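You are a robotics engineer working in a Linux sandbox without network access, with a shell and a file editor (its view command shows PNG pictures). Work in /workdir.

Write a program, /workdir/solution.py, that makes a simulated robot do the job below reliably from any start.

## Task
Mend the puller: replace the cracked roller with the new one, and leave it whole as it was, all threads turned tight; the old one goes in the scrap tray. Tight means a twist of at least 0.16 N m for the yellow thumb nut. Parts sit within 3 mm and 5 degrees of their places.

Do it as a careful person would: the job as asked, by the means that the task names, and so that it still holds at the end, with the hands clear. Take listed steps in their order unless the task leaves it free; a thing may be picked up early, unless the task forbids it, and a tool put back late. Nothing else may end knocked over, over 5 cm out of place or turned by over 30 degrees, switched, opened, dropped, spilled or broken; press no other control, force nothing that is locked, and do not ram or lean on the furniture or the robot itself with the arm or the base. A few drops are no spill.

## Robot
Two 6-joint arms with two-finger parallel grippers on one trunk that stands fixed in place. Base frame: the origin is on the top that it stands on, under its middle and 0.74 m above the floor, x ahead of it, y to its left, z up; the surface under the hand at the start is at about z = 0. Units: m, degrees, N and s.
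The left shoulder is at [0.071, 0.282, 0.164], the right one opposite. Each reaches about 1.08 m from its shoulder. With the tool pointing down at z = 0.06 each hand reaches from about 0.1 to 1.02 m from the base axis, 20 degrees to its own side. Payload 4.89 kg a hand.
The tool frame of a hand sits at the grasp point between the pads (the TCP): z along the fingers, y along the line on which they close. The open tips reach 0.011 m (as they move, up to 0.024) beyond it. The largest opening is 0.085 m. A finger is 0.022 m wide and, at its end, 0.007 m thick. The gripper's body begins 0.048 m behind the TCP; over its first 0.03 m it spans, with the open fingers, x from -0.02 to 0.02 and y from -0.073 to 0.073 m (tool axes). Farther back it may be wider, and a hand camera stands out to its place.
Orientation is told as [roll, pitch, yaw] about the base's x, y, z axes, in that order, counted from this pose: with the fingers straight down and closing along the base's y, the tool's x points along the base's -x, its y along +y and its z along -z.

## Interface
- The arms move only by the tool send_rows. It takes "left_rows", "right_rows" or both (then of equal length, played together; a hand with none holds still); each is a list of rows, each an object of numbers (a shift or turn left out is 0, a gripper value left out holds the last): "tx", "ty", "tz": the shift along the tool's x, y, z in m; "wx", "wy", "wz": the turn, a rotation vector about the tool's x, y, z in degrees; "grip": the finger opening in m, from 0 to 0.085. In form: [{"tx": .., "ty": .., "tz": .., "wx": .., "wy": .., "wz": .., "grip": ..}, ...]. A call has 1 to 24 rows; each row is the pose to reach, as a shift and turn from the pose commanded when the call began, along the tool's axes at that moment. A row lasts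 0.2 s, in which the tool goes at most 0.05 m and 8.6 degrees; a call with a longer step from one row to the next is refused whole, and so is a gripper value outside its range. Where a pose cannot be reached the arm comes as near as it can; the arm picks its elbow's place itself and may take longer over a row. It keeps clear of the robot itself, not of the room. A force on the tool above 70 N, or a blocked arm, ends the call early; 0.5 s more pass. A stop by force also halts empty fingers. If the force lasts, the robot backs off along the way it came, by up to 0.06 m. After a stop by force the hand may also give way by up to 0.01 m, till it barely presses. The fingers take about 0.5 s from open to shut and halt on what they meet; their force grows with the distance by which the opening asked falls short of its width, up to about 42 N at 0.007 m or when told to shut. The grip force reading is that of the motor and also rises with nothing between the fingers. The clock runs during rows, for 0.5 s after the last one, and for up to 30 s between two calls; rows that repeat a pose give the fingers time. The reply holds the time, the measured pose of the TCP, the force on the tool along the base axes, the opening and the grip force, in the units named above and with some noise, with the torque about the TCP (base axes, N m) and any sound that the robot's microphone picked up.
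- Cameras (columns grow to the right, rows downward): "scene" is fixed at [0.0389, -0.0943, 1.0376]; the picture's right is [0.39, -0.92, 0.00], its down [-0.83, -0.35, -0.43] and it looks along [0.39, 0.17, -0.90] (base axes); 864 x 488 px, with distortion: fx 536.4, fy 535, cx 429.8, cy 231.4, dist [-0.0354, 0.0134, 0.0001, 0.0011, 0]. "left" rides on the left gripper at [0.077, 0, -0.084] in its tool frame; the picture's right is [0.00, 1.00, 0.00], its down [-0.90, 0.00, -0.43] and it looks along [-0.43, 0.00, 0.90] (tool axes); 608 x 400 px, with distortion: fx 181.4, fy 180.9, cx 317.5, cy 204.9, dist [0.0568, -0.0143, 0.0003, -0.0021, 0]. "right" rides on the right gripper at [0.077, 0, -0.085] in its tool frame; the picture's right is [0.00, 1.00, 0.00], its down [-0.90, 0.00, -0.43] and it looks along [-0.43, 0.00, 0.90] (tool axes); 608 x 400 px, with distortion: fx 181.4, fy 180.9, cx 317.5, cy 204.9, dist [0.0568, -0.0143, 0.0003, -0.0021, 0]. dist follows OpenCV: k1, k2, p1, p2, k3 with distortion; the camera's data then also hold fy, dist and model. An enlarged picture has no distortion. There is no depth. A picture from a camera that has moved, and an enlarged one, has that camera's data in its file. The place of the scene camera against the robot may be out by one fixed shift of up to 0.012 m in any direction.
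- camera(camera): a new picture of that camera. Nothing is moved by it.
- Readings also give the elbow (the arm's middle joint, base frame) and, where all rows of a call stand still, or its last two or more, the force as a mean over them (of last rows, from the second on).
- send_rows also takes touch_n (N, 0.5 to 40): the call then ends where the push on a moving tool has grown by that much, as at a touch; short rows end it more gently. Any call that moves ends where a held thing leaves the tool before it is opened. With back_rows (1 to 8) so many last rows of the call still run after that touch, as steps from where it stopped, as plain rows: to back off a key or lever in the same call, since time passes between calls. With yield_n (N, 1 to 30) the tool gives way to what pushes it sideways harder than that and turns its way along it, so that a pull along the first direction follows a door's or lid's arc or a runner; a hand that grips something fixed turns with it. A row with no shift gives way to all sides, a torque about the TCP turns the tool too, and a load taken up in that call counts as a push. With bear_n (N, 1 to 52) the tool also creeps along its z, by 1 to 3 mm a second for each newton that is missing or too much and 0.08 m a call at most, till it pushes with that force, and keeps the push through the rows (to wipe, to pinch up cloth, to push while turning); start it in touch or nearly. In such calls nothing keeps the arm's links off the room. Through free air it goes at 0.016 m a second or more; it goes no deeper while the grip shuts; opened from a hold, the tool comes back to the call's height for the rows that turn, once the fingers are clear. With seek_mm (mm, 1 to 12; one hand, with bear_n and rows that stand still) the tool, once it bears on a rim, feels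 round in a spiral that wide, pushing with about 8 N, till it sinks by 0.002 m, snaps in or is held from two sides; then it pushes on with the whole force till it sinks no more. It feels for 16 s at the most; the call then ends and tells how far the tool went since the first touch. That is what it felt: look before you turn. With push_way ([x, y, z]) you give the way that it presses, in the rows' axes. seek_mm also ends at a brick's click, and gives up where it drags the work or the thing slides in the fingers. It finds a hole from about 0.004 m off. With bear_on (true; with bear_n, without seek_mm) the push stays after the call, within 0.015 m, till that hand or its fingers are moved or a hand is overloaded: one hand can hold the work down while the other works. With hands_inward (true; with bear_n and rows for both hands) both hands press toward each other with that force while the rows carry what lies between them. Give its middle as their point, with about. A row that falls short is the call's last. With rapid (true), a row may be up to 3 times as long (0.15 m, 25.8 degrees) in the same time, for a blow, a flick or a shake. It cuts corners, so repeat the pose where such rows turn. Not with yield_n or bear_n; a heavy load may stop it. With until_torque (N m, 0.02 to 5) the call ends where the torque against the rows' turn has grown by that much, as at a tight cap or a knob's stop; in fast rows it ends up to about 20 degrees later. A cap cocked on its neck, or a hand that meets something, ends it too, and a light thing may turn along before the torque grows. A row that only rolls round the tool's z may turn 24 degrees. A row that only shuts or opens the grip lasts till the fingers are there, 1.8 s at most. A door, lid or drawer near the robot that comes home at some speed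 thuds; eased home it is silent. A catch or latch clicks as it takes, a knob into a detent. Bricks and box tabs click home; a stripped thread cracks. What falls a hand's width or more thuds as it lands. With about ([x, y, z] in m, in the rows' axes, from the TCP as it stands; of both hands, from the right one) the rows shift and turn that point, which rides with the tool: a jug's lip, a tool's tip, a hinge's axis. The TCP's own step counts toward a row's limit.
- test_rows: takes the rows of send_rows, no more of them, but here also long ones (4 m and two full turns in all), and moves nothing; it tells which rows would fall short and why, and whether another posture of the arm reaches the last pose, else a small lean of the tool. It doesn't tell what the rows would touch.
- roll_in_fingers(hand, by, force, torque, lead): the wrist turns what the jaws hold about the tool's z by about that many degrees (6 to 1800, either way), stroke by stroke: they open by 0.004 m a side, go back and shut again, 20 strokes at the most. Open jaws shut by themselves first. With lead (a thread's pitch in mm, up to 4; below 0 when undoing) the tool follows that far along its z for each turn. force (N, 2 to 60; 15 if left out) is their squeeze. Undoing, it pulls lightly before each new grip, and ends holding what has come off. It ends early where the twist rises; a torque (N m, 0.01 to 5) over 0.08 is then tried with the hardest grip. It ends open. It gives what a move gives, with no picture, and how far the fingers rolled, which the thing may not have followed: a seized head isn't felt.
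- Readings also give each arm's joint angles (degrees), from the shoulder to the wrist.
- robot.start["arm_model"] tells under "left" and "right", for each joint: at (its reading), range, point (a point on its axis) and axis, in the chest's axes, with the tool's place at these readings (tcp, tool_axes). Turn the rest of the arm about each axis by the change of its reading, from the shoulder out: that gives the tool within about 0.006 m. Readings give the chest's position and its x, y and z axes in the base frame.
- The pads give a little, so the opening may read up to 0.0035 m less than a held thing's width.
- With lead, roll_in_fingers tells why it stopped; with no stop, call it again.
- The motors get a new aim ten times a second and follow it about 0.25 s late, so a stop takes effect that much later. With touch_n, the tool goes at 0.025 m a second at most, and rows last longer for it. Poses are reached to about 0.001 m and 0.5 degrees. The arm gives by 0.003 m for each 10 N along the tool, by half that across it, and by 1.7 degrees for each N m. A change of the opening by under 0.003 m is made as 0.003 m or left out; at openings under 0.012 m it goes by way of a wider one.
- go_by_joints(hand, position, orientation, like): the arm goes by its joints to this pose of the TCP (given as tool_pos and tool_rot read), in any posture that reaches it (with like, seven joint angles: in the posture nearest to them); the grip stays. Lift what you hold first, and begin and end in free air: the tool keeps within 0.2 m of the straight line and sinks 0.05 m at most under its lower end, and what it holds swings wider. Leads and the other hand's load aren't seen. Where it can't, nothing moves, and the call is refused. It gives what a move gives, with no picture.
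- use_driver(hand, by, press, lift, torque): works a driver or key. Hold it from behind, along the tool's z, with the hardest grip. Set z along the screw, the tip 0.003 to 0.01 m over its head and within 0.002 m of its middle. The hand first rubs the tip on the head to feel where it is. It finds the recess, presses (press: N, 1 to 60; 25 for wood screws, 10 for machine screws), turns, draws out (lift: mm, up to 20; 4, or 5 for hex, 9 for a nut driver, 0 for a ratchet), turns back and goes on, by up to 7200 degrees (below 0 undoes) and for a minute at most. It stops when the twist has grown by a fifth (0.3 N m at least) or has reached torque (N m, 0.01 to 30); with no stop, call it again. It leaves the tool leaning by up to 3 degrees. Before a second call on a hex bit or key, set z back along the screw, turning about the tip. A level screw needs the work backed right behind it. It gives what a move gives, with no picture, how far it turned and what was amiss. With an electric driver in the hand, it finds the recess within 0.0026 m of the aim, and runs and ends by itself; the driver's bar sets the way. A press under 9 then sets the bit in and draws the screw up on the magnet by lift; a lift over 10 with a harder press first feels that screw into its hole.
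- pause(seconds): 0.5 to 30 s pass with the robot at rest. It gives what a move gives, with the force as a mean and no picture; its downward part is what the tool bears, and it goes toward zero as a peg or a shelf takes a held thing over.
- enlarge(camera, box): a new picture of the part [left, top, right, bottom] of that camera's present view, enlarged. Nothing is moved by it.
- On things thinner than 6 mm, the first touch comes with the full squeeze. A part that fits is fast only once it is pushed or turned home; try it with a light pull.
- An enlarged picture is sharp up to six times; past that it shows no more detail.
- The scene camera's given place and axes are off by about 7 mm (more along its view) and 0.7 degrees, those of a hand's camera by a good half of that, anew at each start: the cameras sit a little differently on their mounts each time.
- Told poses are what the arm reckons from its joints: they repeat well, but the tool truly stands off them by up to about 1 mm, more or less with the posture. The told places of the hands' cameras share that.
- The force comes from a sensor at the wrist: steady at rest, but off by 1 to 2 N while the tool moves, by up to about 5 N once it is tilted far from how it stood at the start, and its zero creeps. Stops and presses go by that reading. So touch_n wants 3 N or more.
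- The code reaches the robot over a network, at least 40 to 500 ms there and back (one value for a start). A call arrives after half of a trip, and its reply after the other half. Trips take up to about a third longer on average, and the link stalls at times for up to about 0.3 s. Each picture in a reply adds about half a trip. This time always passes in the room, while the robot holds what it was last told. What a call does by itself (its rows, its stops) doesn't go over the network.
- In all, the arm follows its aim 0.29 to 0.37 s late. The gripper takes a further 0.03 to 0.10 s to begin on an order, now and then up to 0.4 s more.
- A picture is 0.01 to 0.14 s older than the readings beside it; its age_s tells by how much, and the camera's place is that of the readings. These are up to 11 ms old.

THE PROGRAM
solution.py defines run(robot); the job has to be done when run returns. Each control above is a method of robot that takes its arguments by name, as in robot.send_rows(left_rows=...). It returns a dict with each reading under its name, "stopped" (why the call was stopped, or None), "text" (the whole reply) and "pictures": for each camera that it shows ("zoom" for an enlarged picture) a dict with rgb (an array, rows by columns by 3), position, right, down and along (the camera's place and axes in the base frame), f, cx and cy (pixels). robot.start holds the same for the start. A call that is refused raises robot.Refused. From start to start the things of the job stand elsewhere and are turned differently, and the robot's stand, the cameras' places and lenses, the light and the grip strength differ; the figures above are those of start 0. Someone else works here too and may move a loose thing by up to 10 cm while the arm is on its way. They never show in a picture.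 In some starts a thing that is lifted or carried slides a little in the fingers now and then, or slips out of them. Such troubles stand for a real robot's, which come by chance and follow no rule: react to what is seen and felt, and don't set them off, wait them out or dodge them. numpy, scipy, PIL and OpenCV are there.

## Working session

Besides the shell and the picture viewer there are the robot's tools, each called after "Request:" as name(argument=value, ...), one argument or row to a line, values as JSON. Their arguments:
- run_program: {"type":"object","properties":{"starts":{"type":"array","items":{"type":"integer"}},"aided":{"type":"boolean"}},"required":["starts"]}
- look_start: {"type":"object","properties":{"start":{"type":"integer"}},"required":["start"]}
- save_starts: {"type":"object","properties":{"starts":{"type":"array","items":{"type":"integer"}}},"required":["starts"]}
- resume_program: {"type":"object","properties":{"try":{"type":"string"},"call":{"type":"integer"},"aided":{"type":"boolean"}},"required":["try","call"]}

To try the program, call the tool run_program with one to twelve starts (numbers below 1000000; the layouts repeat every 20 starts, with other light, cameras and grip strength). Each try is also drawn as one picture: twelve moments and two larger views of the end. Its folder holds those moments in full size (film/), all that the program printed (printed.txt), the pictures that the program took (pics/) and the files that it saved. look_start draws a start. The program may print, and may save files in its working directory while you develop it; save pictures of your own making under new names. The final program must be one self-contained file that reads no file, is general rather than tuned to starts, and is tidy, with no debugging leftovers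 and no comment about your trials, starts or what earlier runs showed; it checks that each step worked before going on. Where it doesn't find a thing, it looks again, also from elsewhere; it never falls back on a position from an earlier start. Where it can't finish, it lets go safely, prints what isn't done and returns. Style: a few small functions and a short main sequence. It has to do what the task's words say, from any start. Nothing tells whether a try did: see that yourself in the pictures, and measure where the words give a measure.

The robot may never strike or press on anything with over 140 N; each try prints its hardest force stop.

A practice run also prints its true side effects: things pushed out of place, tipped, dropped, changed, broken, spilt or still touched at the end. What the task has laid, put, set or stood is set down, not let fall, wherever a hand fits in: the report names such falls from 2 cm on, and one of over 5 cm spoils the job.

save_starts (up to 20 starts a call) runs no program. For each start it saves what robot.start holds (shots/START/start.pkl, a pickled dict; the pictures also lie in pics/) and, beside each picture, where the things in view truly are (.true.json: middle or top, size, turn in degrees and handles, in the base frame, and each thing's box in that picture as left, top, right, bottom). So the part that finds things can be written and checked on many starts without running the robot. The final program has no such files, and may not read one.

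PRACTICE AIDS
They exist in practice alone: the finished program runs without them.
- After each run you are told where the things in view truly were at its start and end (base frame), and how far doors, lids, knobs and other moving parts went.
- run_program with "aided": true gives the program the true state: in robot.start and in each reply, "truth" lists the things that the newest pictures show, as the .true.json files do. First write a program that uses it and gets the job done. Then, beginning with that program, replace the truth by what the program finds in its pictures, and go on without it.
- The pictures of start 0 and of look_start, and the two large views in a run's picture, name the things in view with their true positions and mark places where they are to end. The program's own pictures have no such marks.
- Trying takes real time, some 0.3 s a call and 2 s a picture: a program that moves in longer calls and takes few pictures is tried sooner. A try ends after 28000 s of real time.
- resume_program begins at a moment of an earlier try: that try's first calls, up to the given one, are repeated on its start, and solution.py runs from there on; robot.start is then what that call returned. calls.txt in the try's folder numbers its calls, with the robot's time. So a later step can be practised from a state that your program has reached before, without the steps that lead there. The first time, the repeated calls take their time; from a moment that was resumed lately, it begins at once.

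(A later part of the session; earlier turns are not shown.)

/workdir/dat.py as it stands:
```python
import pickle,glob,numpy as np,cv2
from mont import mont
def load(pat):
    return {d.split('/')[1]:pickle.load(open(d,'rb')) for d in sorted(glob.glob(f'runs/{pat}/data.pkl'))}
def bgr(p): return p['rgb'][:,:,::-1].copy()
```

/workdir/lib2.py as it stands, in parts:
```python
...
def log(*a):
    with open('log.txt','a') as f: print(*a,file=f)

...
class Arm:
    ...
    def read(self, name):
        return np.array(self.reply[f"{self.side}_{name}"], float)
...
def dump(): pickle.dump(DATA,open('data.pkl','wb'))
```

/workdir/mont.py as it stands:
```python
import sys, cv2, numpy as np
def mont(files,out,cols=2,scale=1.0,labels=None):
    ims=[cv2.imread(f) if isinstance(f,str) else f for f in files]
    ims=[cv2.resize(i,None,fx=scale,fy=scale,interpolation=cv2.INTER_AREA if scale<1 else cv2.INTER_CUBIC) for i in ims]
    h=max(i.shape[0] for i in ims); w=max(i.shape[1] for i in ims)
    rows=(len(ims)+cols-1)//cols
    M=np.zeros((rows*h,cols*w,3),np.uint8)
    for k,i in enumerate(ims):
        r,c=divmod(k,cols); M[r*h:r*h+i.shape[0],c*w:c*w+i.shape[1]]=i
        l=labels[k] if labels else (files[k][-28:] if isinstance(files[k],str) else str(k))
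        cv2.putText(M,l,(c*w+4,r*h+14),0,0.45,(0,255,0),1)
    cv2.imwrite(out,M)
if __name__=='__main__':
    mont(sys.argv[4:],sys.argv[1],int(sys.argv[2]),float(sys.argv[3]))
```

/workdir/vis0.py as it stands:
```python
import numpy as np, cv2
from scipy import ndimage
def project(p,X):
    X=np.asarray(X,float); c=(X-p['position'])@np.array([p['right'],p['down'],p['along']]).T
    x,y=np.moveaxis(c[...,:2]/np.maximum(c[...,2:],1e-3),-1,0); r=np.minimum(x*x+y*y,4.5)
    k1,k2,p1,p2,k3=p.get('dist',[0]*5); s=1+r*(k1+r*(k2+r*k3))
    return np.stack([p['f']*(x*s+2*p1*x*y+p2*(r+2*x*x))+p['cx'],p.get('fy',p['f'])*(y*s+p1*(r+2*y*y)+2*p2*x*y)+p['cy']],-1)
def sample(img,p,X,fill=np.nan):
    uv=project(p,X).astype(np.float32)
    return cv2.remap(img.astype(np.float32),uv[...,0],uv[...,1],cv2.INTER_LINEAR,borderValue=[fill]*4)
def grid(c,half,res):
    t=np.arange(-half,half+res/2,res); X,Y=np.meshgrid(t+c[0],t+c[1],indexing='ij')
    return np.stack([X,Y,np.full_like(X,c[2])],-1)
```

```bash
cd /workdir; for s in 11 201 202 203 205 207 208 213 217; do echo == $s; grep -A40 "^chose yellow" runs/044_start$s/log.txt | grep "^held\|^hover\|^depth\|^down\|^torques" | cut -c1-150; done; for s in 204 209 212; do echo == $s; grep -B7 -A0 "^Traceback" runs/044_start$s/log.txt | cut -c1-400; tail -4 runs/044_start$s/log.txt | cut -c1-300;  done
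```

```text
== 11
hover ([0.32, 0.034, 0.008], -132.0, 0)
held gripped yellow thumb nut ([0.32, 0.035, 0.008], -132.0, 0) rel [ 1.2  0.1 -0.1] op 0.03 37.0
held lifted yellow thumb nut ([0.319, 0.036, 0.171], -132.0, 0) rel [ 0.4 -0.5 -0.3] op 0.03 36.3
held carried yellow thumb nut ([0.198, -0.024, 0.171], -87.0, 0) rel [ 1.  -1.  -0.6] op 0.03 37.5
held lowered yellow thumb nut ([0.199, -0.025, 0.136], -87.0, 0) rel [ 0.7 -0.5 -0.5] op 0.03 37.0
down left t 423.5 pos [0.1993, -0.0257, 0.1475] [0.2, -0.2, -90.0] F [0.0, -0.4, -0.1] T [0.06, 0.02, -0.01] op 0.03 37.1 J [56.0, 1.2, 0.0, 119.5, 12
held down yellow thumb nut ([0.199, -0.025, 0.129], -87.0, 0) rel [ 0.7 -0.3 -0.5] op 0.03 37.1
depth err 0.007000000000000006
== 201
hover ([0.13, 0.074, 0.008], -133.0, 0)
held gripped yellow thumb nut ([0.13, 0.074, 0.008], -134.0, 0) rel [-1.   0.6  0.3] op 0.0292 34.7
held lifted yellow thumb nut ([0.13, 0.073, 0.171], -134.0, 0) rel [-1.1 -0.1  0.1] op 0.0292 34.8
held carried yellow thumb nut ([0.249, 0.073, 0.171], 166.0, 1) rel [-0.2 -0.5  0.2] op 0.0292 34.8
held lowered yellow thumb nut ([0.249, 0.073, 0.135], 166.0, 1) rel [-0.8 -0.4  0.4] op 0.0292 35.2
down left t 414.8 pos [0.2496, 0.0743, 0.1475] [0.1, 0.5, -89.8] F [1.2, 0.5, -0.8] T [-0.03, -0.08, 0.03] op 0.0292 35.1 J [41.7, -9.2, 0.0, 128.8, 1
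held down yellow thumb nut ([0.249, 0.074, 0.128], 166.0, 1) rel [-0.3 -0.6  0.5] op 0.0292 35.1
depth err 0.007000000000000006
== 202
hover ([0.181, 0.022, 0.008], -135.0, 0)
held gripped yellow thumb nut ([0.182, 0.021, 0.008], -135.0, 0) rel [-0.  -0.4  0.3] op 0.0288 33.6
held lifted yellow thumb nut ([0.182, 0.021, 0.171], -135.0, 0) rel [ 0.  -0.4  0.4] op 0.0288 33.6
held carried yellow thumb nut ([0.301, 0.023, 0.171], 105.0, 0) rel [-0.2 -0.4 -0.2] op 0.0288 33.6
held lowered yellow thumb nut ([0.301, 0.023, 0.135], 105.0, 0) rel [-0.5  0.2  0.8] op 0.0288 34.0
down left t 467.9 pos [0.3003, 0.024, 0.1473] [-0.1, 0.0, -89.7] F [-0.5, -1.1, 0.2] T [0.19, -0.06, -0.01] op 0.0288 33.8 J [41.9, 0.8, 0.0, 119.8, 1
held down yellow thumb nut ([0.3, 0.023, 0.128], 105.0, 0) rel [-1.  -0.3  0.3] op 0.0288 33.8
depth err 0.0068000000000000005
== 203
hover ([0.37, 0.014, 0.008], -133.0, 0)
held gripped yellow thumb nut ([0.369, 0.015, 0.008], -133.0, 0) rel [ 0.6 -0.7  0.9] op 0.03 33.7
held lifted yellow thumb nut ([0.37, 0.015, 0.171], -133.0, 0) rel [ 1.1 -0.3  1.1] op 0.03 34.2
held carried yellow thumb nut ([0.249, -0.025, 0.171], -88.0, 0) rel [ 1.  -0.2  1. ] op 0.03 33.0
held lowered yellow thumb nut ([0.249, -0.025, 0.135], -88.0, 0) rel [ 1.3 -0.3  1.5] op 0.03 33.7
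down left t 417.9 pos [0.2495, -0.0266, 0.1475] [0.0, 0.1, -90.0] F [1.0, -0.5, -0.9] T [-0.03, 0.07, -0.02] op 0.03 33.3 J [51.0, 3.8, 0.0, 116.5, 12
held down yellow thumb nut ([0.249, -0.026, 0.128], -88.0, 0) rel [ 0.6 -0.5  0.5] op 0.03 33.3
depth err 0.007000000000000006
== 205
hover ([0.229, 0.214, 0.008], -120.0, 0)
held gripped yellow thumb nut ([0.228, 0.214, 0.008], -120.0, 0) rel [1.2 0.1 0.4] op 0.03 42.0
held lifted yellow thumb nut ([0.228, 0.214, 0.171], -120.0, 0) rel [ 1.2 -0.5  0.5] op 0.03 41.9
held carried yellow thumb nut ([0.249, 0.074, 0.171], -120.0, 0) rel [0.8 0.2 0.4] op 0.03 42.0
held lowered yellow thumb nut ([0.249, 0.074, 0.136], -120.0, 0) rel [ 1.1 -0.2  0.1] op 0.03 41.8
down left t 424.5 pos [0.2496, 0.0731, 0.1469] [-0.1, 0.1, -89.9] F [0.4, -0.3, -0.1] T [0.03, -0.03, -0.03] op 0.03 41.6 J [41.5, -9.2, 0.0, 128.9, 1
held down yellow thumb nut ([0.249, 0.074, 0.128], -120.0, 0) rel [ 0.9 -0.6 -0.1] op 0.03 41.6
depth err 0.006400000000000017
== 207
hover ([0.129, 0.075, 0.008], -133.0, 0)
held gripped yellow thumb nut ([0.128, 0.074, 0.008], -133.0, 0) rel [-0.4 -0.3  0.5] op 0.0299 42.8
held lifted yellow thumb nut ([0.129, 0.074, 0.171], -133.0, 0) rel [-1.2 -0.2  0.3] op 0.0299 43.4
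held carried yellow thumb nut ([0.249, 0.072, 0.17], -178.0, 0) rel [-1.8 -0.7  0.8] op 0.0299 43.2
held lowered yellow thumb nut ([0.248, 0.072, 0.135], -178.0, 0) rel [-1.7 -1.8  0.7] op 0.0299 43.5
down left t 414.2 pos [0.2491, 0.0738, 0.1483] [-0.1, -0.2, -90.0] F [-0.1, 0.1, 1.2] T [-0.07, -0.08, 0.01] op 0.0299 43.1 J [41.4, -9.6, 0.0, 129.0,
held down yellow thumb nut ([0.248, 0.072, 0.129], -178.0, 0) rel [-1.8 -1.1  0.3] op 0.0299 43.1
depth err 0.007800000000000001
== 208
hover ([0.18, 0.123, 0.008], -133.0, 0)
held gripped yellow thumb nut ([0.18, 0.123, 0.008], -133.0, 0) rel [ 1.3  0.3 -0.3] op 0.0299 34.7
held lifted yellow thumb nut ([0.179, 0.123, 0.17], -133.0, 0) rel [ 1.4 -0.3  0.3] op 0.0299 34.9
held carried yellow thumb nut ([0.301, 0.125, 0.171], -178.0, 0) rel [1.1 0.2 0.3] op 0.0299 34.8
held lowered yellow thumb nut ([0.301, 0.125, 0.136], -177.0, 0) rel [ 1.7  0.3 -0.3] op 0.0299 34.2
down left t 385.3 pos [0.3, 0.1236, 0.1478] [0.1, -0.2, -89.9] F [-0.1, 0.5, 1.7] T [-0.07, -0.02, 0.02] op 0.0299 34.8 J [30.3, -11.7, 0.0, 130.8, 11
held down yellow thumb nut ([0.301, 0.125, 0.129], -177.0, 0) rel [ 1.4  1.  -0.2] op 0.0299 34.8
depth err 0.007300000000000001
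== 213
hover ([0.181, 0.024, 0.008], -134.0, 0)
held gripped yellow thumb nut ([0.181, 0.023, 0.008], -134.0, 0) rel [-1.1 -0.2 -0.2] op 0.0292 41.2
held lifted yellow thumb nut ([0.181, 0.023, 0.171], -134.0, 0) rel [-1.1  0.3 -0.3] op 0.0292 40.9
held carried yellow thumb nut ([0.299, 0.122, 0.171], 106.0, 1) rel [-0.7 -0.4 -0.2] op 0.0292 40.3
held lowered yellow thumb nut ([0.299, 0.122, 0.136], 106.0, 1) rel [-0.5 -0.4 -0.5] op 0.0292 41.1
down left t 470.6 pos [0.299, 0.1225, 0.1479] [-0.1, 0.2, -89.8] F [-0.5, -1.1, 1.1] T [0.13, -0.09, 0.0] op 0.0292 40.5 J [30.7, -11.4, 0.0, 130.5, 1
held down yellow thumb nut ([0.299, 0.121, 0.129], 106.0, 1) rel [-1.5 -0.  -0.1] op 0.0292 40.5
depth err 0.007400000000000018
== 217
hover ([0.2, 0.164, 0.008], -133.0, 0)
held gripped yellow thumb nut ([0.201, 0.164, 0.008], -133.0, 0) rel [ 0.7  0.9 -0.5] op 0.0293 35.5
held lifted yellow thumb nut ([0.2, 0.165, 0.172], -133.0, 0) rel [ 1.5  0.1 -0.9] op 0.0293 35.9
held carried yellow thumb nut ([0.2, 0.024, 0.171], -133.0, 0) rel [ 0.4 -0.2 -0.6] op 0.0293 35.5
held lowered yellow thumb nut ([0.201, 0.024, 0.136], -133.0, 0) rel [-0.1  1.  -0.6] op 0.0293 35.5
down left t 390.1 pos [0.1996, 0.0235, 0.1405] [-0.1, -0.1, -89.9] F [-0.2, 0.4, 0.5] T [0.01, 0.1, 0.03] op 0.0293 36.0 J [52.0, -4.8, 0.0, 126.4, 12
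held down yellow thumb nut ([0.2, 0.024, 0.122], -134.0, 0) rel [ 0.5  0.4 -0.5] op 0.0293 36.0
depth err 2.7755575615628914e-17
torques [0.04, 0.02, 0.52, 0.62, 0.55, 0.47, 0.01, 0.04, -0.01, 0.01, 0.0, -0.01, 0.01, 0.0, 0.02, 0.04, 0.02, 0.04, 0.05, 0.04, 0.03, 0.3]
== 204
tray pose [ 0.3   -0.22   0.042  0.     0.    60.   ]
hover ([0.3, 0.074, 0.07], -90.0, 0)
gripped right t 297.7 pos [0.2999, 0.0742, 0.0881] [-0.1, 0.2, 90.0] F [0.0, -0.6, 0.8] T [0.07, -0.01, -0.01] op 0.0499 39.8 J [50.1, 16.9, 0.0, 110.9, 127.8, 90.2, -40.0] stop None
held gripped cracked roller ([0.3, 0.074, 0.07], -90.0, 0) rel [ 0.2 -0.1  0.1] op 0.0499 39.8
held lifted cracked roller ([0.3, 0.074, 0.172], -90.0, 0) rel [0.2 0.1 0.3] op 0.0499 40.0
STOP right t 304.3 pos [0.3001, -0.0706, 0.1897] [0.0, -0.6, 75.3] F [0.4, -0.7, 0.0] T [0.08, 0.06, 0.0] op 0.0 32.8 J [36.9, -8.2, 0.0, 121.3, 113.5, 89.6, -38.4] stop stopped in row 5 (right hand): the held thing left the tool; the commanded pose is now the measured one
     ['heard: thud']
Traceback (most recent call last):
end left t 281.6 pos [0.5006, 0.2896, 0.4005] [-0.1, 0.3, 0.0] F [0.6, -1.0, 0.1] T [0.13, 0.08, 0.01] op 0.085 0.0 J [-0.5, -6.4, 0.0, 88.1, 81.5, 89.9, -0.5] stop None
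end right t 304.3 pos [0.3001, -0.0706, 0.1897] [0.0, -0.6, 75.3] F [0.4, -0.7, 0.0] T [0.08, 0.06, 0.0] op 0.0 32.8 J [36.9, -8.2, 0.0, 121.3, 113.5, 89.6, -38.4] stop stopped in row 5 (right hand): the held thing left the tool; the commanded pose is now the measured one
     ['heard: thud']
[([0.181, 0.073, 0.008], -135.0, 0), ([0.42, 0.133, 0.008], -90.0, 0), ([0.275, -0.243, 0.024], 87.0, 180), ([0.244, 0.246, 0.02], 52.0, 0)]
== 209
depth err -0.0003999999999999976
released ([0.28, 0.214, 0.008], -87.0, 0)
tray pose [ 0.3   -0.22   0.042  0.     0.    60.   ]
hover ([0.3, 0.074, 0.07], -90.0, 0)
gripped right t 279.6 pos [0.3001, 0.0741, 0.0884] [0.0, 0.0, 90.0] F [3.6, 0.8, -0.6] T [-0.01, 0.03, 0.03] op 0.05 34.5 J [50.0, 16.9, 0.0, 111.0, 127.9, 90.0, -40.0] stop None
held gripped cracked roller ([0.3, 0.074, 0.07], -90.0, 0) rel [0.1 0.1 0.4] op 0.05 34.5
STOP right t 282.1 pos [0.2997, 0.0741, 0.19] [-0.1, -0.2, 90.0] F [0.3, 0.0, -1.5] T [-0.01, 0.07, 0.01] op 0.0148 4.0 J [50.0, 9.5, 0.0, 103.2, 112.9, 90.0, -40.0] stop stopped in row 7 (right hand): the held thing left the tool; the commanded pose is now the measured one
Traceback (most recent call last):

end left t 266.1 pos [0.5007, 0.2893, 0.3998] [0.2, 0.0, -0.3] F [-0.1, -0.6, 0.1] T [0.08, -0.02, -0.04] op 0.0853 0.1 J [-0.3, -6.5, 0.0, 88.3, 81.8, 90.2, -0.7] stop None
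end right t 282.1 pos [0.2997, 0.0741, 0.19] [-0.1, -0.2, 90.0] F [0.3, 0.0, -1.5] T [-0.01, 0.07, 0.01] op 0.0148 4.0 J [50.0, 9.5, 0.0, 103.2, 112.9, 90.0, -40.0] stop stopped in row 7 (right hand): the held thing left the tool; the commanded pose is now the measured one
[([0.18, 0.114, 0.008], -134.0, 0), ([0.28, 0.214, 0.008], -87.0, 0), ([0.3, 0.074, 0.07], -90.0, 0), ([0.18, 0.023, 0.02], 49.0, 0)]
== 212
depth err 0.0013000000000000025
released ([0.25, -0.17, 0.024], -119.0, 0)
chose new roller [   0.356    0.154    0.038    0.       0.    -135.   ] room 0.018654584252030666 rank 0
hover ([0.356, 0.154, 0.02], 98.0, 0)
gripped left t 321.7 pos [0.3565, 0.1558, 0.0382] [-0.1, 0.0, -134.8] F [-0.6, 0.0, 3.3] T [0.0, 0.06, 0.01] op 0.0495 38.8 J [22.0, 4.2, 0.0, 137.5, 141.7, 90.0, -112.8] stop None
held gripped new roller ([0.355, 0.155, 0.02], 98.0, 0) rel [-1.6 -0.5  0.2] op 0.0495 38.8
STOP left t 323.9 pos [0.3561, 0.1558, 0.1025] [0.1, 0.1, -134.9] F [0.0, 0.0, 0.0] T [-0.03, -0.01, 0.0] op 0.0 23.5 J [22.0, -4.6, 0.0, 133.0, 128.5, 90.0, -112.9] stop stopped in row 5 (left hand): the held thing left the tool; the commanded pose is now the measured one
Traceback (most recent call last):

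end left t 323.9 pos [0.3561, 0.1558, 0.1025] [0.1, 0.1, -134.9] F [0.0, 0.0, 0.0] T [-0.03, -0.01, 0.0] op 0.0 23.5 J [22.0, -4.6, 0.0, 133.0, 128.5, 90.0, -112.9] stop stopped in row 5 (left hand): the held thing left the tool; the commanded pose is now the measured one
end right t 304.3 pos [0.5009, -0.2906, 0.4] [0.0, 0.1, -0.3] F [-0.5, 0.2, -0.3] T [-0.04, -0.08, -0.01] op 0.066 0.1 J [-0.6, -6.5, 0.0, 88.3, 81.7, 90.0, -0.3] stop None
[([0.129, 0.123, 0.008], -122.0, 0), ([0.31, 0.263, 0.008], -84.0, 0), ([0.25, -0.17, 0.024], -119.0, 0), ([0.356, 0.154, 0.02], 95.0, 0)]
```

```bash
cd /workdir && python3 -c "
from dat import *; from vis0 import *
D=load('044_*')
ims=[];lb=[]
for k in ['044_start201','044_start205','044_start213']:
    for d in D[k]:
        if d['zoom'] is not None and any(t in d['tag'] for t in ('hover','nut off','flange lifted','oldhex','bare','roller hex','centred','flange down','nut down')):
            ims.append(bgr(d['zoom'])[:,90:520]); lb.append(k[9:]+' '+d['tag'].replace('yellow thumb','').replace('guide',''))
print(len(ims))
mont(ims,'v/a.png',8,0.48,lb)
"
```

```text
54
```

View /workdir/v/a.png

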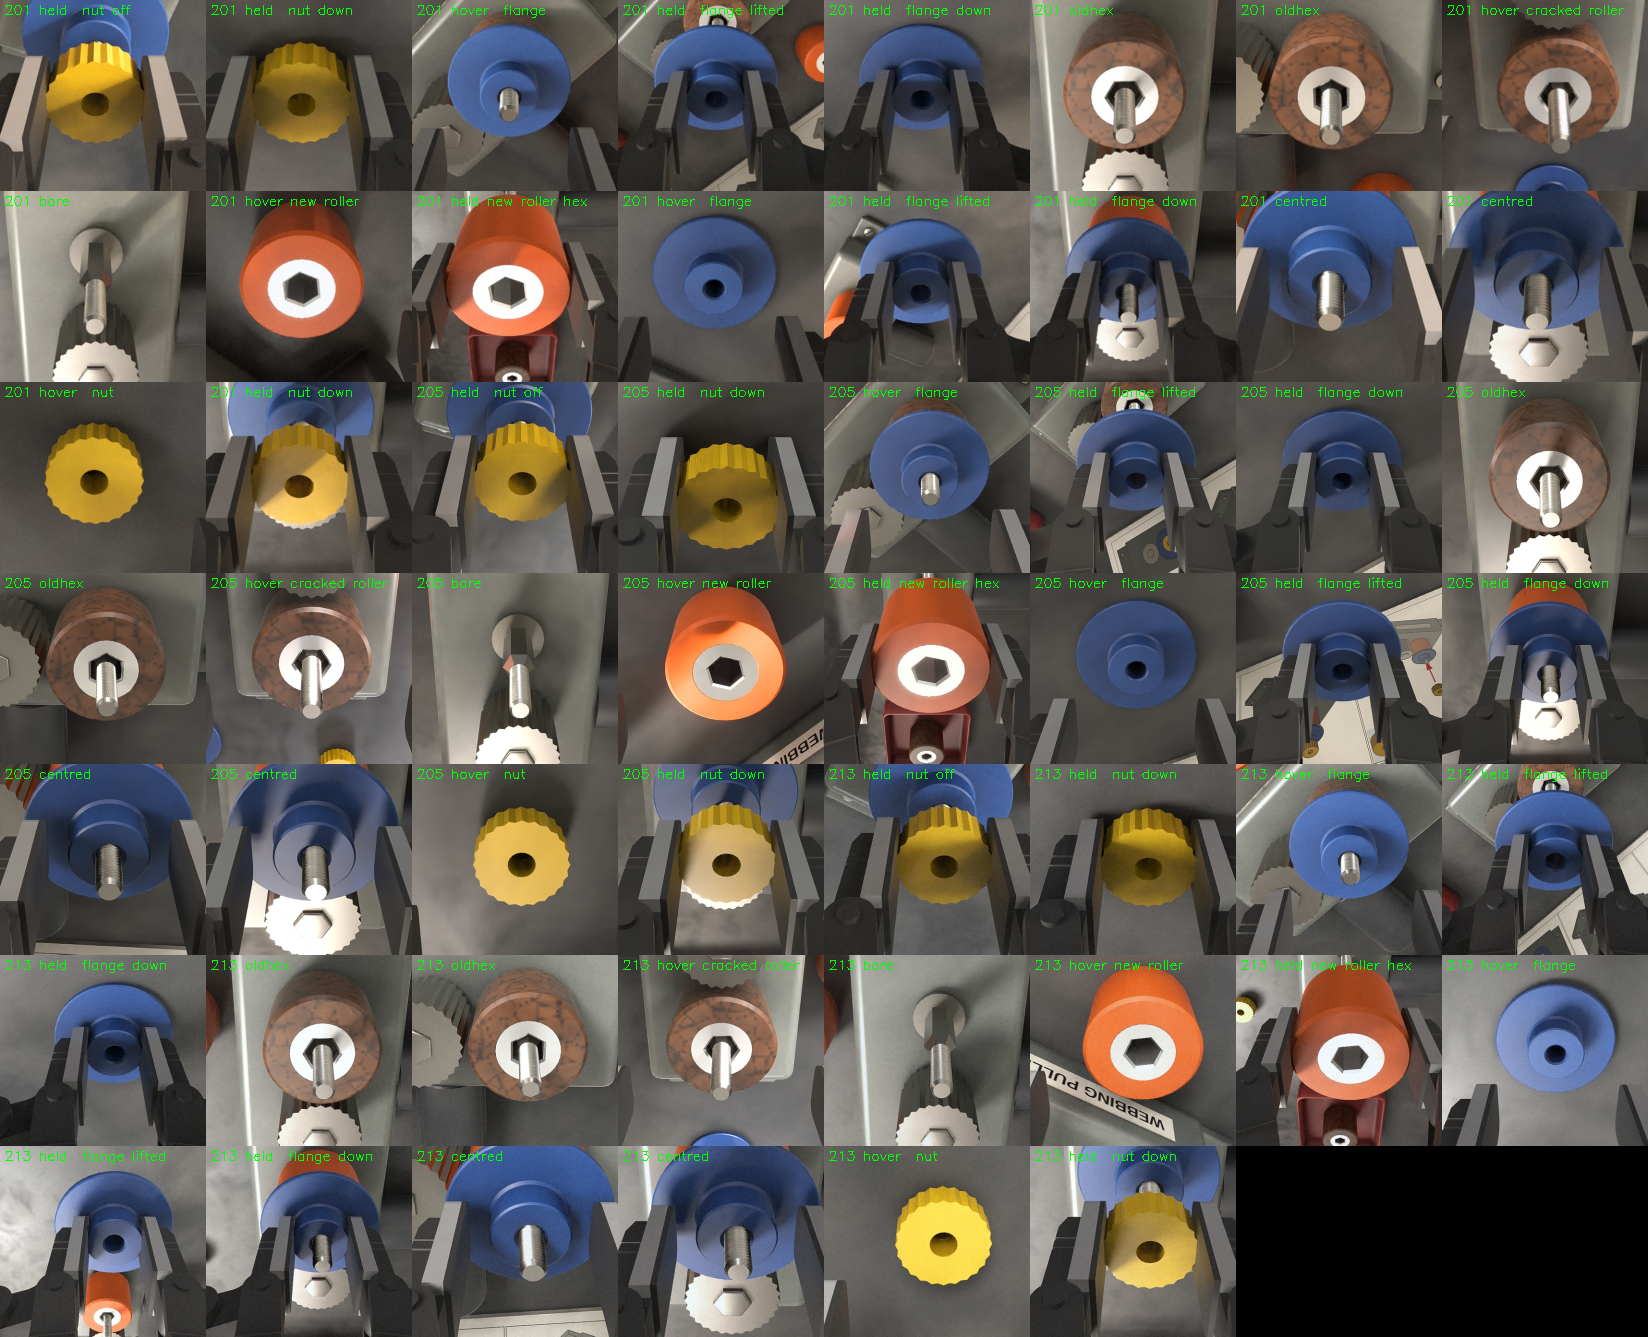

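```bash
cd /workdir && cat > vis1.py <<'EOF'
import numpy as np, cv2
from scipy import ndimage, optimize
from scipy.spatial.transform import Rotation
np.set_printoptions(precision=3,suppress=True,linewidth=200)
from vis0 import project, grid
UP=np.array([0,0,1.])
def sample(image,view,points):
    uv=project(view,points).astype(np.float32); shape=uv.shape[:-1]
    uv=uv.reshape(-1,shape[-1],2)
    return cv2.remap(image,uv[...,0],uv[...,1],cv2.INTER_LINEAR,borderMode=cv2.BORDER_REPLICATE).reshape(shape+image.shape[2:])
def remount(view,mount):
    frame=np.array([view['right'],view['down'],view['along']])
    right,down,along=Rotation.from_rotvec(mount[3:]).as_matrix()@frame
    return dict(view,position=view['position']+mount[:3]@frame,right=right,down=down,along=along)
def outline(rings,top,axis=UP):
    u=np.cross(axis,[0.6,0.8,0.0]); u/=np.linalg.norm(u)
    a=np.linspace(0,2*np.pi,67,endpoint=False)[:,None]
    out=np.cos(a)*u+np.sin(a)*np.cross(axis,u)
    return np.concatenate([top+r*out-d*axis for r,d in rings]),np.tile(out,(len(rings),1))
def contrast(image,view,points,out,width):
    step=np.linalg.norm(sample(image,view,points+width*out)-sample(image,view,points-width*out),axis=-1)
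    return step/(step+0.15)
def fit(view,rings,top,reach=0.008,rise=0.004,tilt=0.0,axis=UP,debug=None):
    image=np.log(cv2.GaussianBlur(view['rgb'].astype(np.float32),(0,0),1.0)+20)
    sight=(top-view['position'])/(top-view['position'])[2]
    for span,lift,pitch in ((reach,rise,0.0008),(0.0008,min(rise,0.0016),0.0004)):
        side=np.arange(-span,span+1e-6,pitch); 
        best=[]
        for dz in np.linspace(-lift,lift,1+2*round(lift/pitch/4)) if lift>=pitch*2 else [0]:
            tops=(top+dz*sight+np.stack(np.meshgrid(side,side,[0]),-1)).reshape(-1,1,3)
            points,out=outline(rings,np.zeros(3),axis)
            score=contrast(image,view,tops+points,out,pitch*0.7).mean(1)
            best.append((score.max(),tops[score.argmax(),0]))
        top=max(best,key=lambda b:b[0])[1]
    offs=np.linspace(-0.0008,0.0008,33); ring=np.repeat(np.eye(len(rings)),67,0); z0=top[2]
    for _ in range(5):
        points,out=outline(rings,top,axis)
        line=sample(np.exp(image),view,points[:,None]+offs[:,None]*out[:,None])
        edge=np.linalg.norm(np.gradient(line,axis=1),axis=-1)/line.mean((1,2))[:,None]
        peak=edge**4; peak/=peak.sum(1,keepdims=True)+1e-30
        miss=peak@offs; strength=edge.max(1); 
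        ray=points-view['position']; m=out-axis*((out*ray).sum(1)/(ray@axis))[:,None]
        J=np.c_[m,np.cross(points-top,m)[:,:2],ring]
        prior=np.diag(1/np.r_[1,1,rise+1e-6,tilt+1e-6,tilt+1e-6,[1e-4]*len(rings)]**2)
        step=np.zeros(J.shape[1])
        for _ in range(5):
            w=(strength/(strength+0.02))**2/(1+((miss-J@step)/0.0003)**2)**2/0.0002**2
            step=np.linalg.solve(J.T*w@J+prior,J.T*w@miss)
        top=top+step[:3]; axis=Rotation.from_rotvec([*step[3:5],0]).apply(axis)
    points,out=outline(rings,top,axis)
    score=contrast(image,view,points,out,0.0005).mean()-0.5*(contrast(image,view,points+0.0016*out,out,0.0005).mean()+contrast(image,view,points-0.0016*out,out,0.0005).mean())
    if debug is not None: debug.update(dr=step[5:],points=points,miss=miss,w=w)
    return top,axis,score
def calibrate(views,tops,z):
    def misfit(x):
        seen=[]
        for v,t in zip(views,tops):
            m=remount(v,x[2:]); seen.append((project(m,np.r_[x[:2],z])-project(v,t))/v['f']*np.linalg.norm(t-v['position']))
        return np.r_[np.ravel(seen)/0.00015,x[2:5]/0.004,x[5:]/0.007]
    r=optimize.least_squares(misfit,np.r_[np.mean(tops,0)[:2],np.zeros(6)],loss='soft_l1',x_scale=0.001)
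    return r.x[:2],r.x[2:],r.fun[:-6]*0.15
def draw(view,pts,scale=1):
    im=view['rgb'][:,:,::-1].copy()
    for u in project(view,pts): cv2.circle(im,(int(u[0]*16),int(u[1]*16)),16,(0,255,0),-1,cv2.LINE_AA,4)
    return im
EOF
cat > t1.py <<'EOF'
from dat import *; from vis1 import *; import time
D=load('04[12]_*'); ims=[]; M={}
NUT=[(0.0043,0),(0.0145,0)]
for k in D:
    V=[d['zoom'] for d in D[k][2:9]]; X=D[k][2]['X']; tops=[]; sc=[]; dr=[]; t0=time.time()
    for v in V:
        g={}; t,a,s=fit(v,NUT,X,0.012,0.009,debug=g); tops.append(t); sc.append(s); dr.append(g['dr'])
    S,m,res=calibrate(V,tops,0.122); M[k]=(S,m)
    t2=[]; dr=[]
    for v in V:
        g={}; t,a,s=fit(remount(v,m),NUT,np.r_[S,0.122],0.0016,0,debug=g); t2.append(t); dr.append(g['dr'])
    felt=[D[k][j]['pose'] for j in (9,10,11)]
    print(k[4:],'S',(S-X[:2])*1000,'felt',(np.array([felt[0][0],felt[2][0],felt[1][1]])-X[[0,0,1]])*1000,'m',m[:3]*1000,np.degrees(m[3:]),'res',np.abs(res).max().round(2),'sc',np.min(sc).round(2),'dr',np.mean(dr,0)*1000,round(time.time()-t0,1))
    ims.append(draw(remount(v,m),g['points'])[:,90:520])
mont(ims,'v/a.png',5,0.7)
pickle.dump(M,open('v/M.pkl','wb'))
EOF
python3 t1.py
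```

```text
start10 S [-0.121  0.575] felt [ 0.1 -0.1  0.4] m [ 0.409  1.432 -0.722] [ 0.201  0.131 -0.702] res 0.21 sc 0.48 dr [-0.028  0.122] 1.2
start11 S [1.04  0.109] felt [0.5 0.5 0.2] m [ 3.544 -0.826 -9.267] [ 0.261  0.228 -0.066] res 0.21 sc 0.49 dr [-0.082  0.151] 1.2
start18 S [-0.214 -0.065] felt [-0.1 -0.2  0.3] m [-2.315 -6.205  4.735] [-0.472 -0.1   -0.261] res 0.11 sc 0.5 dr [-0.02   0.146] 1.2
start101 S [-0.588 -0.592] felt [-0.6 -0.5  0. ] m [ 0.821 -1.206 -5.166] [ 0.12  -0.    -0.191] res 0.15 sc 0.54 dr [-0.057  0.088] 1.2
start102 S [-0.252 -0.027] felt [-0.1  0.2  0.1] m [-0.712 -4.043 -5.851] [ 0.422 -0.203  0.003] res 0.19 sc 0.54 dr [-0.031  0.109] 1.2
start103 S [0.42  0.786] felt [0.  0.  0.5] m [ 2.207 -1.315  6.904] [-0.055  0.12   0.177] res 0.19 sc 0.49 dr [-0.046  0.124] 1.2
start104 S [ 0.237 -0.435] felt [ 0.1  0.3 -0.2] m [ 1.181  0.988 -3.488] [0.243 0.121 0.31 ] res 0.15 sc 0.51 dr [-0.057  0.146] 1.2
start105 S [-0.161 -0.389] felt [ 0.2  0.4 -0.3] m [ 1.65  -4.499  7.602] [ 0.213 -0.241  0.224] res 0.12 sc 0.55 dr [-0.032  0.091] 1.2
start107 S [0.104 0.407] felt [0.  0.1 0.2] m [ 1.468 -1.376  1.279] [ 0.321  0.052 -0.029] res 0.33 sc 0.49 dr [-0.064  0.135] 1.2
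start108 S [-0.437  0.531] felt [-0.2 -0.4  0.1] m [ -0.224   2.186 -10.195] [ 0.054 -0.247 -0.328] res 0.08 sc 0.47 dr [-0.07   0.142] 1.3
start109 S [-0.143  0.321] felt [ 0.1  0.2 -0.1] m [3.444 1.415 5.566] [-0.127  0.08   0.104] res 0.22 sc 0.52 dr [-0.023  0.12 ] 1.2
start112 S [-0.745 -0.134] felt [-0.4  0.  -0.2] m [2.897 3.453 3.073] [-0.41  -0.248 -0.145] res 0.24 sc 0.5 dr [-0.05   0.078] 1.2
start113 S [-0.293  0.267] felt [-0.3 -0.2 -0.1] m [-0.093 -1.43  -0.296] [ 0.23  -0.22   0.358] res 0.13 sc 0.5 dr [-0.075  0.059] 1.2
start114 S [-0.224 -0.396] felt [-0.1  0.   0. ] m [ 1.611 -3.607  0.62 ] [ 0.614 -0.647  0.257] res 0.12 sc 0.52 dr [-0.04   0.155] 1.2
start117 S [ 0.097 -0.486] felt [ 0.  -0.1  0.1] m [-0.911  0.926  0.23 ] [ 0.017  0.13  -0.016] res 0.22 sc 0.51 dr [-0.023  0.095] 1.2
```

```bash
cd /workdir && cat > t2.py <<'EOF'
from dat import *; from vis1 import *; import time
D=load('044_*'); ims=[]
MOD={'flange':[(0.029,0.012),(0.0045,0),(0.0117,0)],'nut':[(0.00425,0),(0.0146,0)],'roller':[(0.013,0),(0.025,0.0015)]}
R={}
for k in ['044_start201','044_start205','044_start213']:
    for d in D[k]:
        if d['zoom'] is None or not any(t in d['tag'] for t in ('hover guide','centred','flange lifted','hover new','roller hex','oldhex')): continue
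        name='flange' if ('flange' in d['tag'] or 'centred' in d['tag']) else 'roller'
        X=np.array(d['X']); X[2]=0.106 if d['tag']=='centred' else X[2]
        g={}; t,a,s=fit(d['zoom'],MOD[name],X,0.012,0.009,debug=g)
        print(k[4:],d['tag'],(t-X)*1000,s.round(2),g['dr']*1000)
        if k=='044_start205' or d['tag']=='centred': ims.append(draw(d['zoom'],g['points'])[:,60:550])
mont(ims[:12],'v/a.png',4,0.85)
EOF
python3 t2.py
```

```text
start201 hover guide flange [-4.443 -0.334  6.643] 0.3 [-0.051 -0.122  0.181]
start201 held guide flange lifted [-5.195  1.791  7.459] 0.24 [-0.1   -0.071  0.217]
start201 oldhex [-3.212  3.454  8.187] 0.43 [ 0.352 -0.184]
start201 oldhex [-3.258 -3.265  8.494] 0.48 [ 0.351 -0.187]
start201 hover new roller [0.337 4.971 7.663] 0.49 [ 0.355 -0.186]
start201 held new roller hex [-2.505  5.196  7.912] 0.49 [ 0.279 -0.145]
start201 hover guide flange [-4.269  0.371  5.933] 0.3 [-0.052  0.038  0.173]
start201 held guide flange lifted [-4.357  1.963  8.054] 0.29 [-0.054 -0.077  0.152]
start201 centred [-6.122 -3.023 10.588] 0.16 [-0.085  0.032  0.195]
start201 centred [-3.928  3.009  7.14 ] 0.15 [-0.056 -0.047  0.109]
start205 hover guide flange [0.011 0.903 3.277] 0.28 [-0.062 -0.254  0.199]
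start205 held guide flange lifted [-0.252  2.29   3.833] 0.31 [-0.032 -0.011  0.006]
start205 oldhex [1.369 0.734 4.742] 0.49 [ 0.367 -0.194]
start205 oldhex [-1.456  0.894  4.841] 0.51 [ 0.354 -0.187]
start205 hover new roller [0.057 1.751 4.447] 0.51 [ 0.296 -0.155]
start205 held new roller hex [1.688 3.    4.047] 0.42 [ 0.219 -0.115]
start205 hover guide flange [-0.348  1.233  2.814] 0.33 [-0.053  0.075  0.164]
start205 held guide flange lifted [0.11  1.747 2.392] 0.28 [-0.039  0.012  0.136]
start205 centred [-2.597  2.071  4.947] 0.18 [-0.088  0.027  0.144]
start205 centred [0.584 1.854 4.957] 0.18 [-0.037 -0.006  0.044]
start213 hover guide flange [2.518 3.99  2.433] 0.27 [-0.065 -0.215  0.181]
start213 held guide flange lifted [2.286 4.258 1.921] 0.22 [-0.136  0.018  0.252]
start213 oldhex [4.683 1.103 3.56 ] 0.44 [ 0.349 -0.186]
start213 oldhex [-1.512  4.727  3.914] 0.47 [ 0.346 -0.185]
start213 hover new roller [-3.201  2.713  3.61 ] 0.6 [ 0.35  -0.192]
start213 held new roller hex [ 4.771 -0.836  3.29 ] 0.52 [ 0.314 -0.164]
start213 hover guide flange [ 4.517 -0.794  0.718] 0.31 [-0.086  0.083  0.274]
start213 held guide flange lifted [4.941 3.42  3.85 ] 0.26 [-0.121 -0.051  0.164]
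start213 centred [-1.316  4.603  2.486] 0.17 [-0.048 -0.063  0.106]
start213 centred [3.842 2.009 4.375] 0.18 [-0.064 -0.07   0.135]
```

View /workdir/v/a.png

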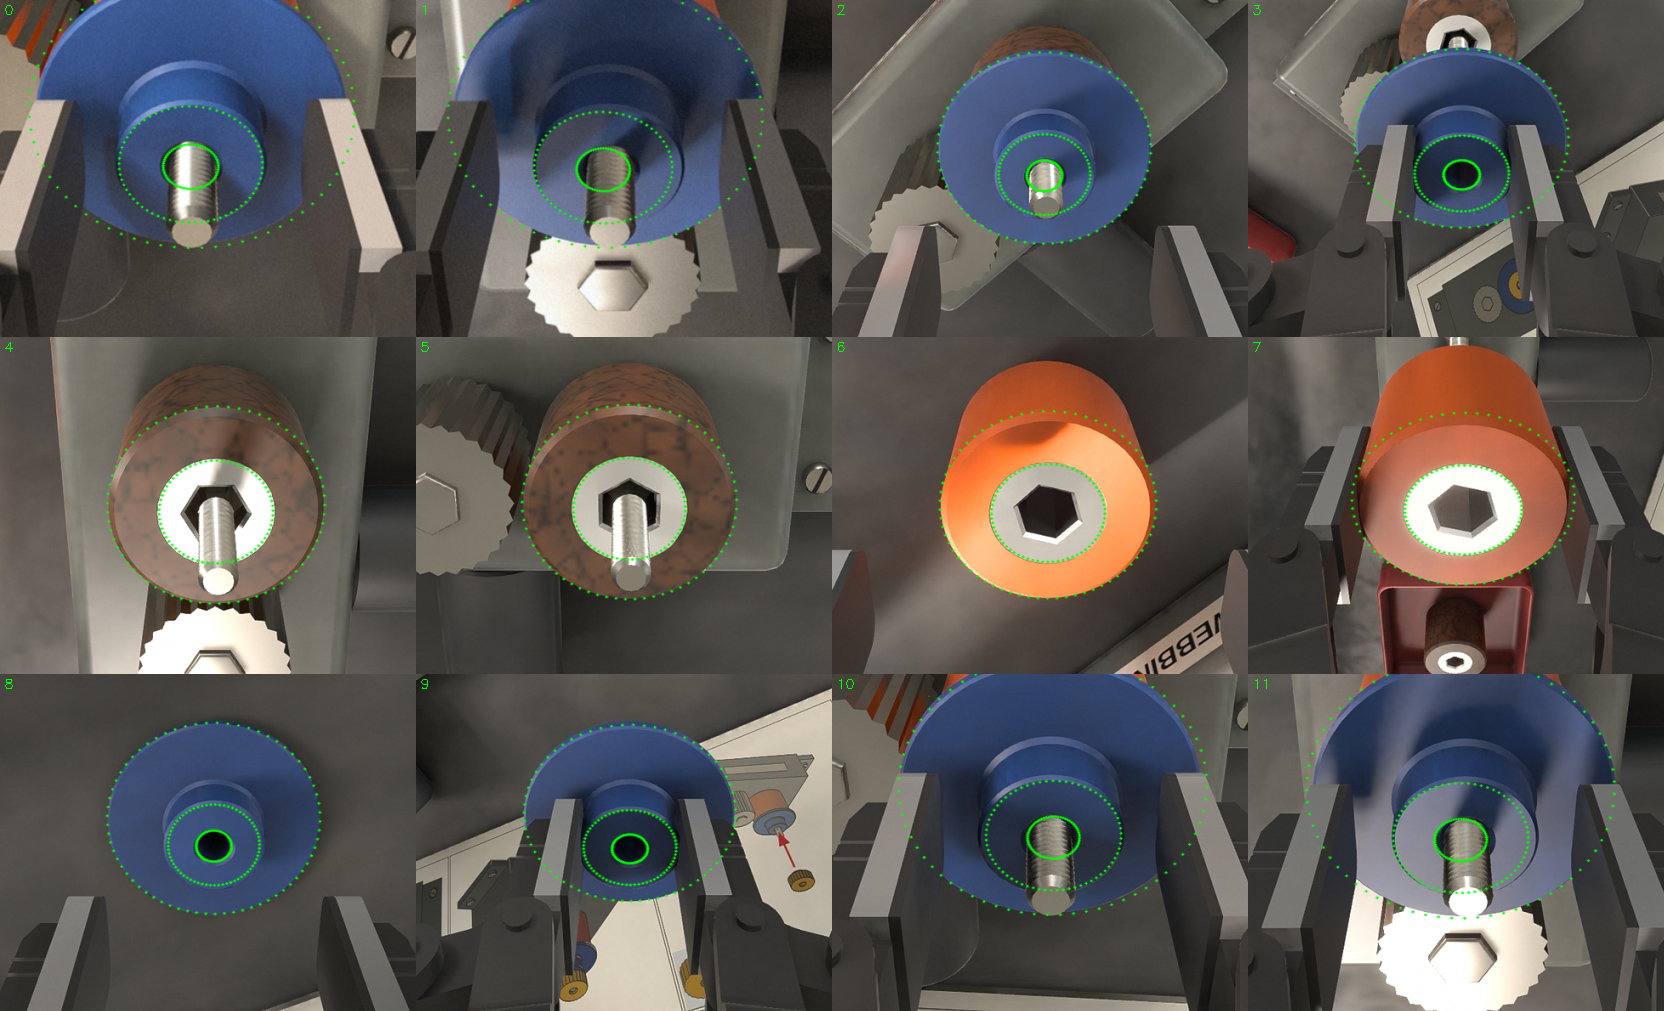

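```bash
cd /workdir && python3 -c "
from dat import *; from vis1 import *
D=load('044_*'); ims=[]
for k,tag,n in (('044_start213','hover guide',1),('044_start201','centred',0),('044_start213','flange lifted',1),('044_start213','centred',1)):
    d=[d for d in D[k] if tag in d['tag']][n]
    im=bgr(d['zoom'])[30:370,110:500].astype(np.float32); im=np.clip(im/np.percentile(im,90)*220,0,255).astype(np.uint8); ims.append(im)
mont(ims,'v/a.png',2,2.0)
"
```

```text
(no output)
```

View /workdir/v/a.png

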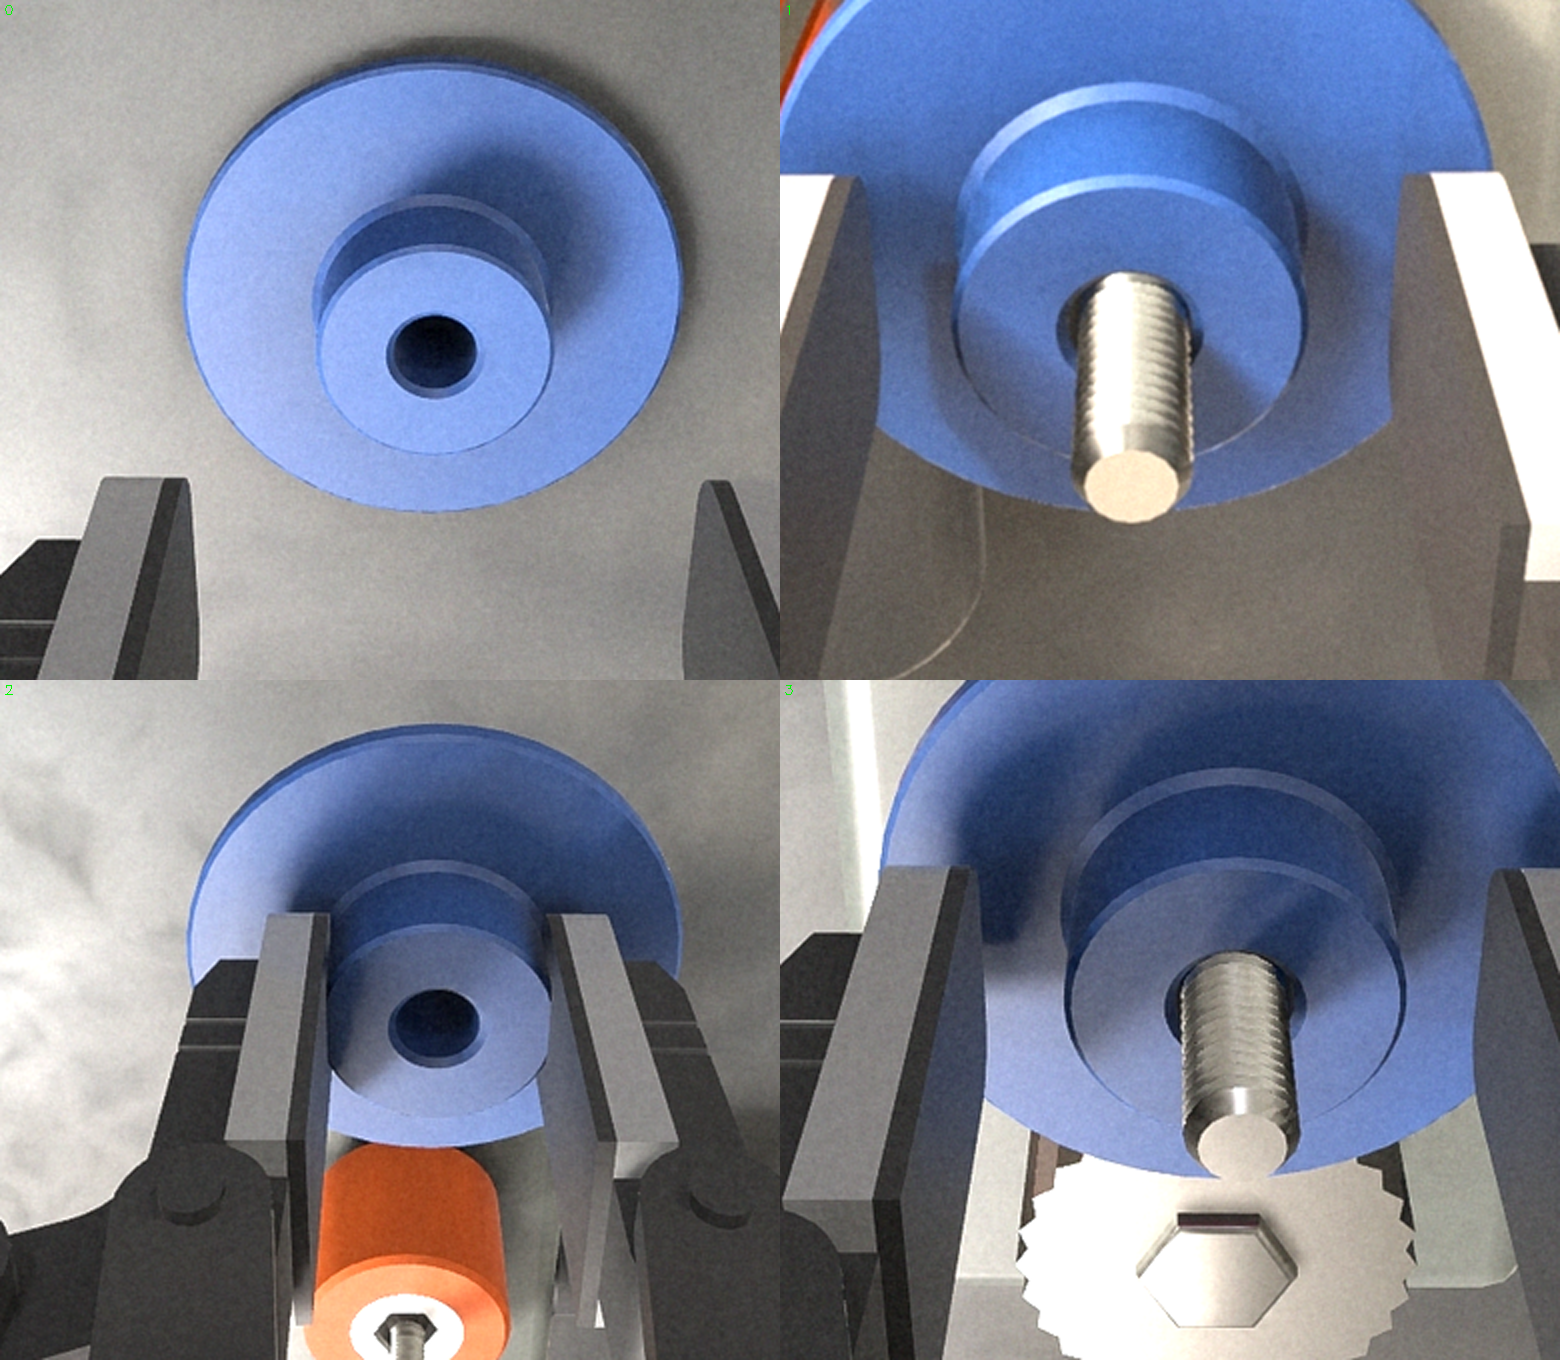

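```bash
cd /workdir && python3 - <<'EOF'
s=open('vis1.py').read()
a=s.index('def outline'); b=s.index('def contrast')
s=s[:a]+'''def outline(rings,top,axis,eye):
    toward=np.cross(np.cross(axis,eye-top),axis); toward/=np.linalg.norm(toward)
    a=np.linspace(0,2*np.pi,67,endpoint=False)[:,None]
    out=np.cos(a)*toward+np.sin(a)*np.cross(axis,toward)
    near=(out@(eye-top))[:,None]
    return np.concatenate([top+r*out-np.where(near>r,dn,df)*axis for r,df,dn in rings]),np.tile(out,(len(rings),1))
'''+s[b:]
s=s.replace("""            points,out=outline(rings,np.zeros(3),axis)
            score=contrast(image,view,tops+points,out""","""            points,out=outline(rings,top,axis,view['position'])
            score=contrast(image,view,tops+points-top,out""").replace("outline(rings,top,axis)","outline(rings,top,axis,view['position'])")
s=s.replace("miss=miss,w=w)","miss=miss,w=w,out=out)")
open('vis1.py','w').write(s)
EOF
cat > t2.py <<'EOF'
from dat import *; from vis1 import *; import time
D=load('044_*'); ims=[]
MOD={'flange':[(0.029,0.0128,0.0152),(0.0049,0,0),(0.0122,0,0)],'nut':[(0.00425,0,0),(0.0146,0,0),(0.0146,0,0.016)],'roller':[(0.0135,0,0),(0.025,0.0015,0.0385)]}
R={}
for k in list(D)[1:7]:
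    for d in D[k]:
        if d['zoom'] is None or not any(t in d['tag'] for t in ('hover guide','flange lifted','hover new','roller hex','hover yellow','nut lifted')): continue
        name='flange' if ('flange' in d['tag'] or 'centred' in d['tag']) else 'nut' if 'nut' in d['tag'] else 'roller'
        X=np.array(d['X']);
        g={}; t,a,s=fit(d['zoom'],MOD[name],X,0.012,0.009,debug=g)
        m=g['miss'].reshape(-1,67)*1000; sec=[np.r_[0:9,59:67],np.r_[12:16,52:56],np.r_[18:22,46:50],np.r_[26:42]]
        R.setdefault(d['tag'],[]).append([[np.median(r[i]) for i in sec] for r in m])
        if k=='044_start205': ims.append(draw(d['zoom'],g['points'])[:,60:550])
for k,v in R.items(): print(k,len(v),np.mean(v,0).round(2).tolist(),np.std(v,0).max(1).round(2))
mont(ims[:12],'v/a.png',4,0.85)
EOF
python3 t2.py
```

```text
held yellow thumb nut lifted 11 [[0.05, 0.01, 0.01, 0.04], [0.08, 0.02, -0.09, 0.07], [-0.07, -0.26, -0.09, 0.07]] [0.03 0.09 0.15]
hover guide flange 11 [[-0.25, -0.07, -0.05, -0.0], [-0.1, -0.34, -0.31, -0.05], [0.46, 0.49, 0.38, 0.08]] [0.27 0.37 0.14]
held guide flange lifted 11 [[-0.09, -0.14, 0.0, 0.1], [0.22, -0.21, -0.39, -0.25], [0.17, 0.35, 0.24, 0.05]] [0.13 0.45 0.14]
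hover new roller 5 [[0.01, 0.01, 0.0, 0.04], [-0.01, -0.0, 0.01, 0.01]] [0.11 0.09]
held new roller hex 5 [[0.04, 0.03, -0.01, 0.0], [-0.0, -0.08, -0.51, 0.24]] [0.06 0.12]
hover yellow thumb nut 5 [[0.03, 0.03, 0.02, 0.02], [0.04, 0.22, -0.07, 0.03], [-0.17, -0.37, -0.07, 0.03]] [0.03 0.1  0.08]
```

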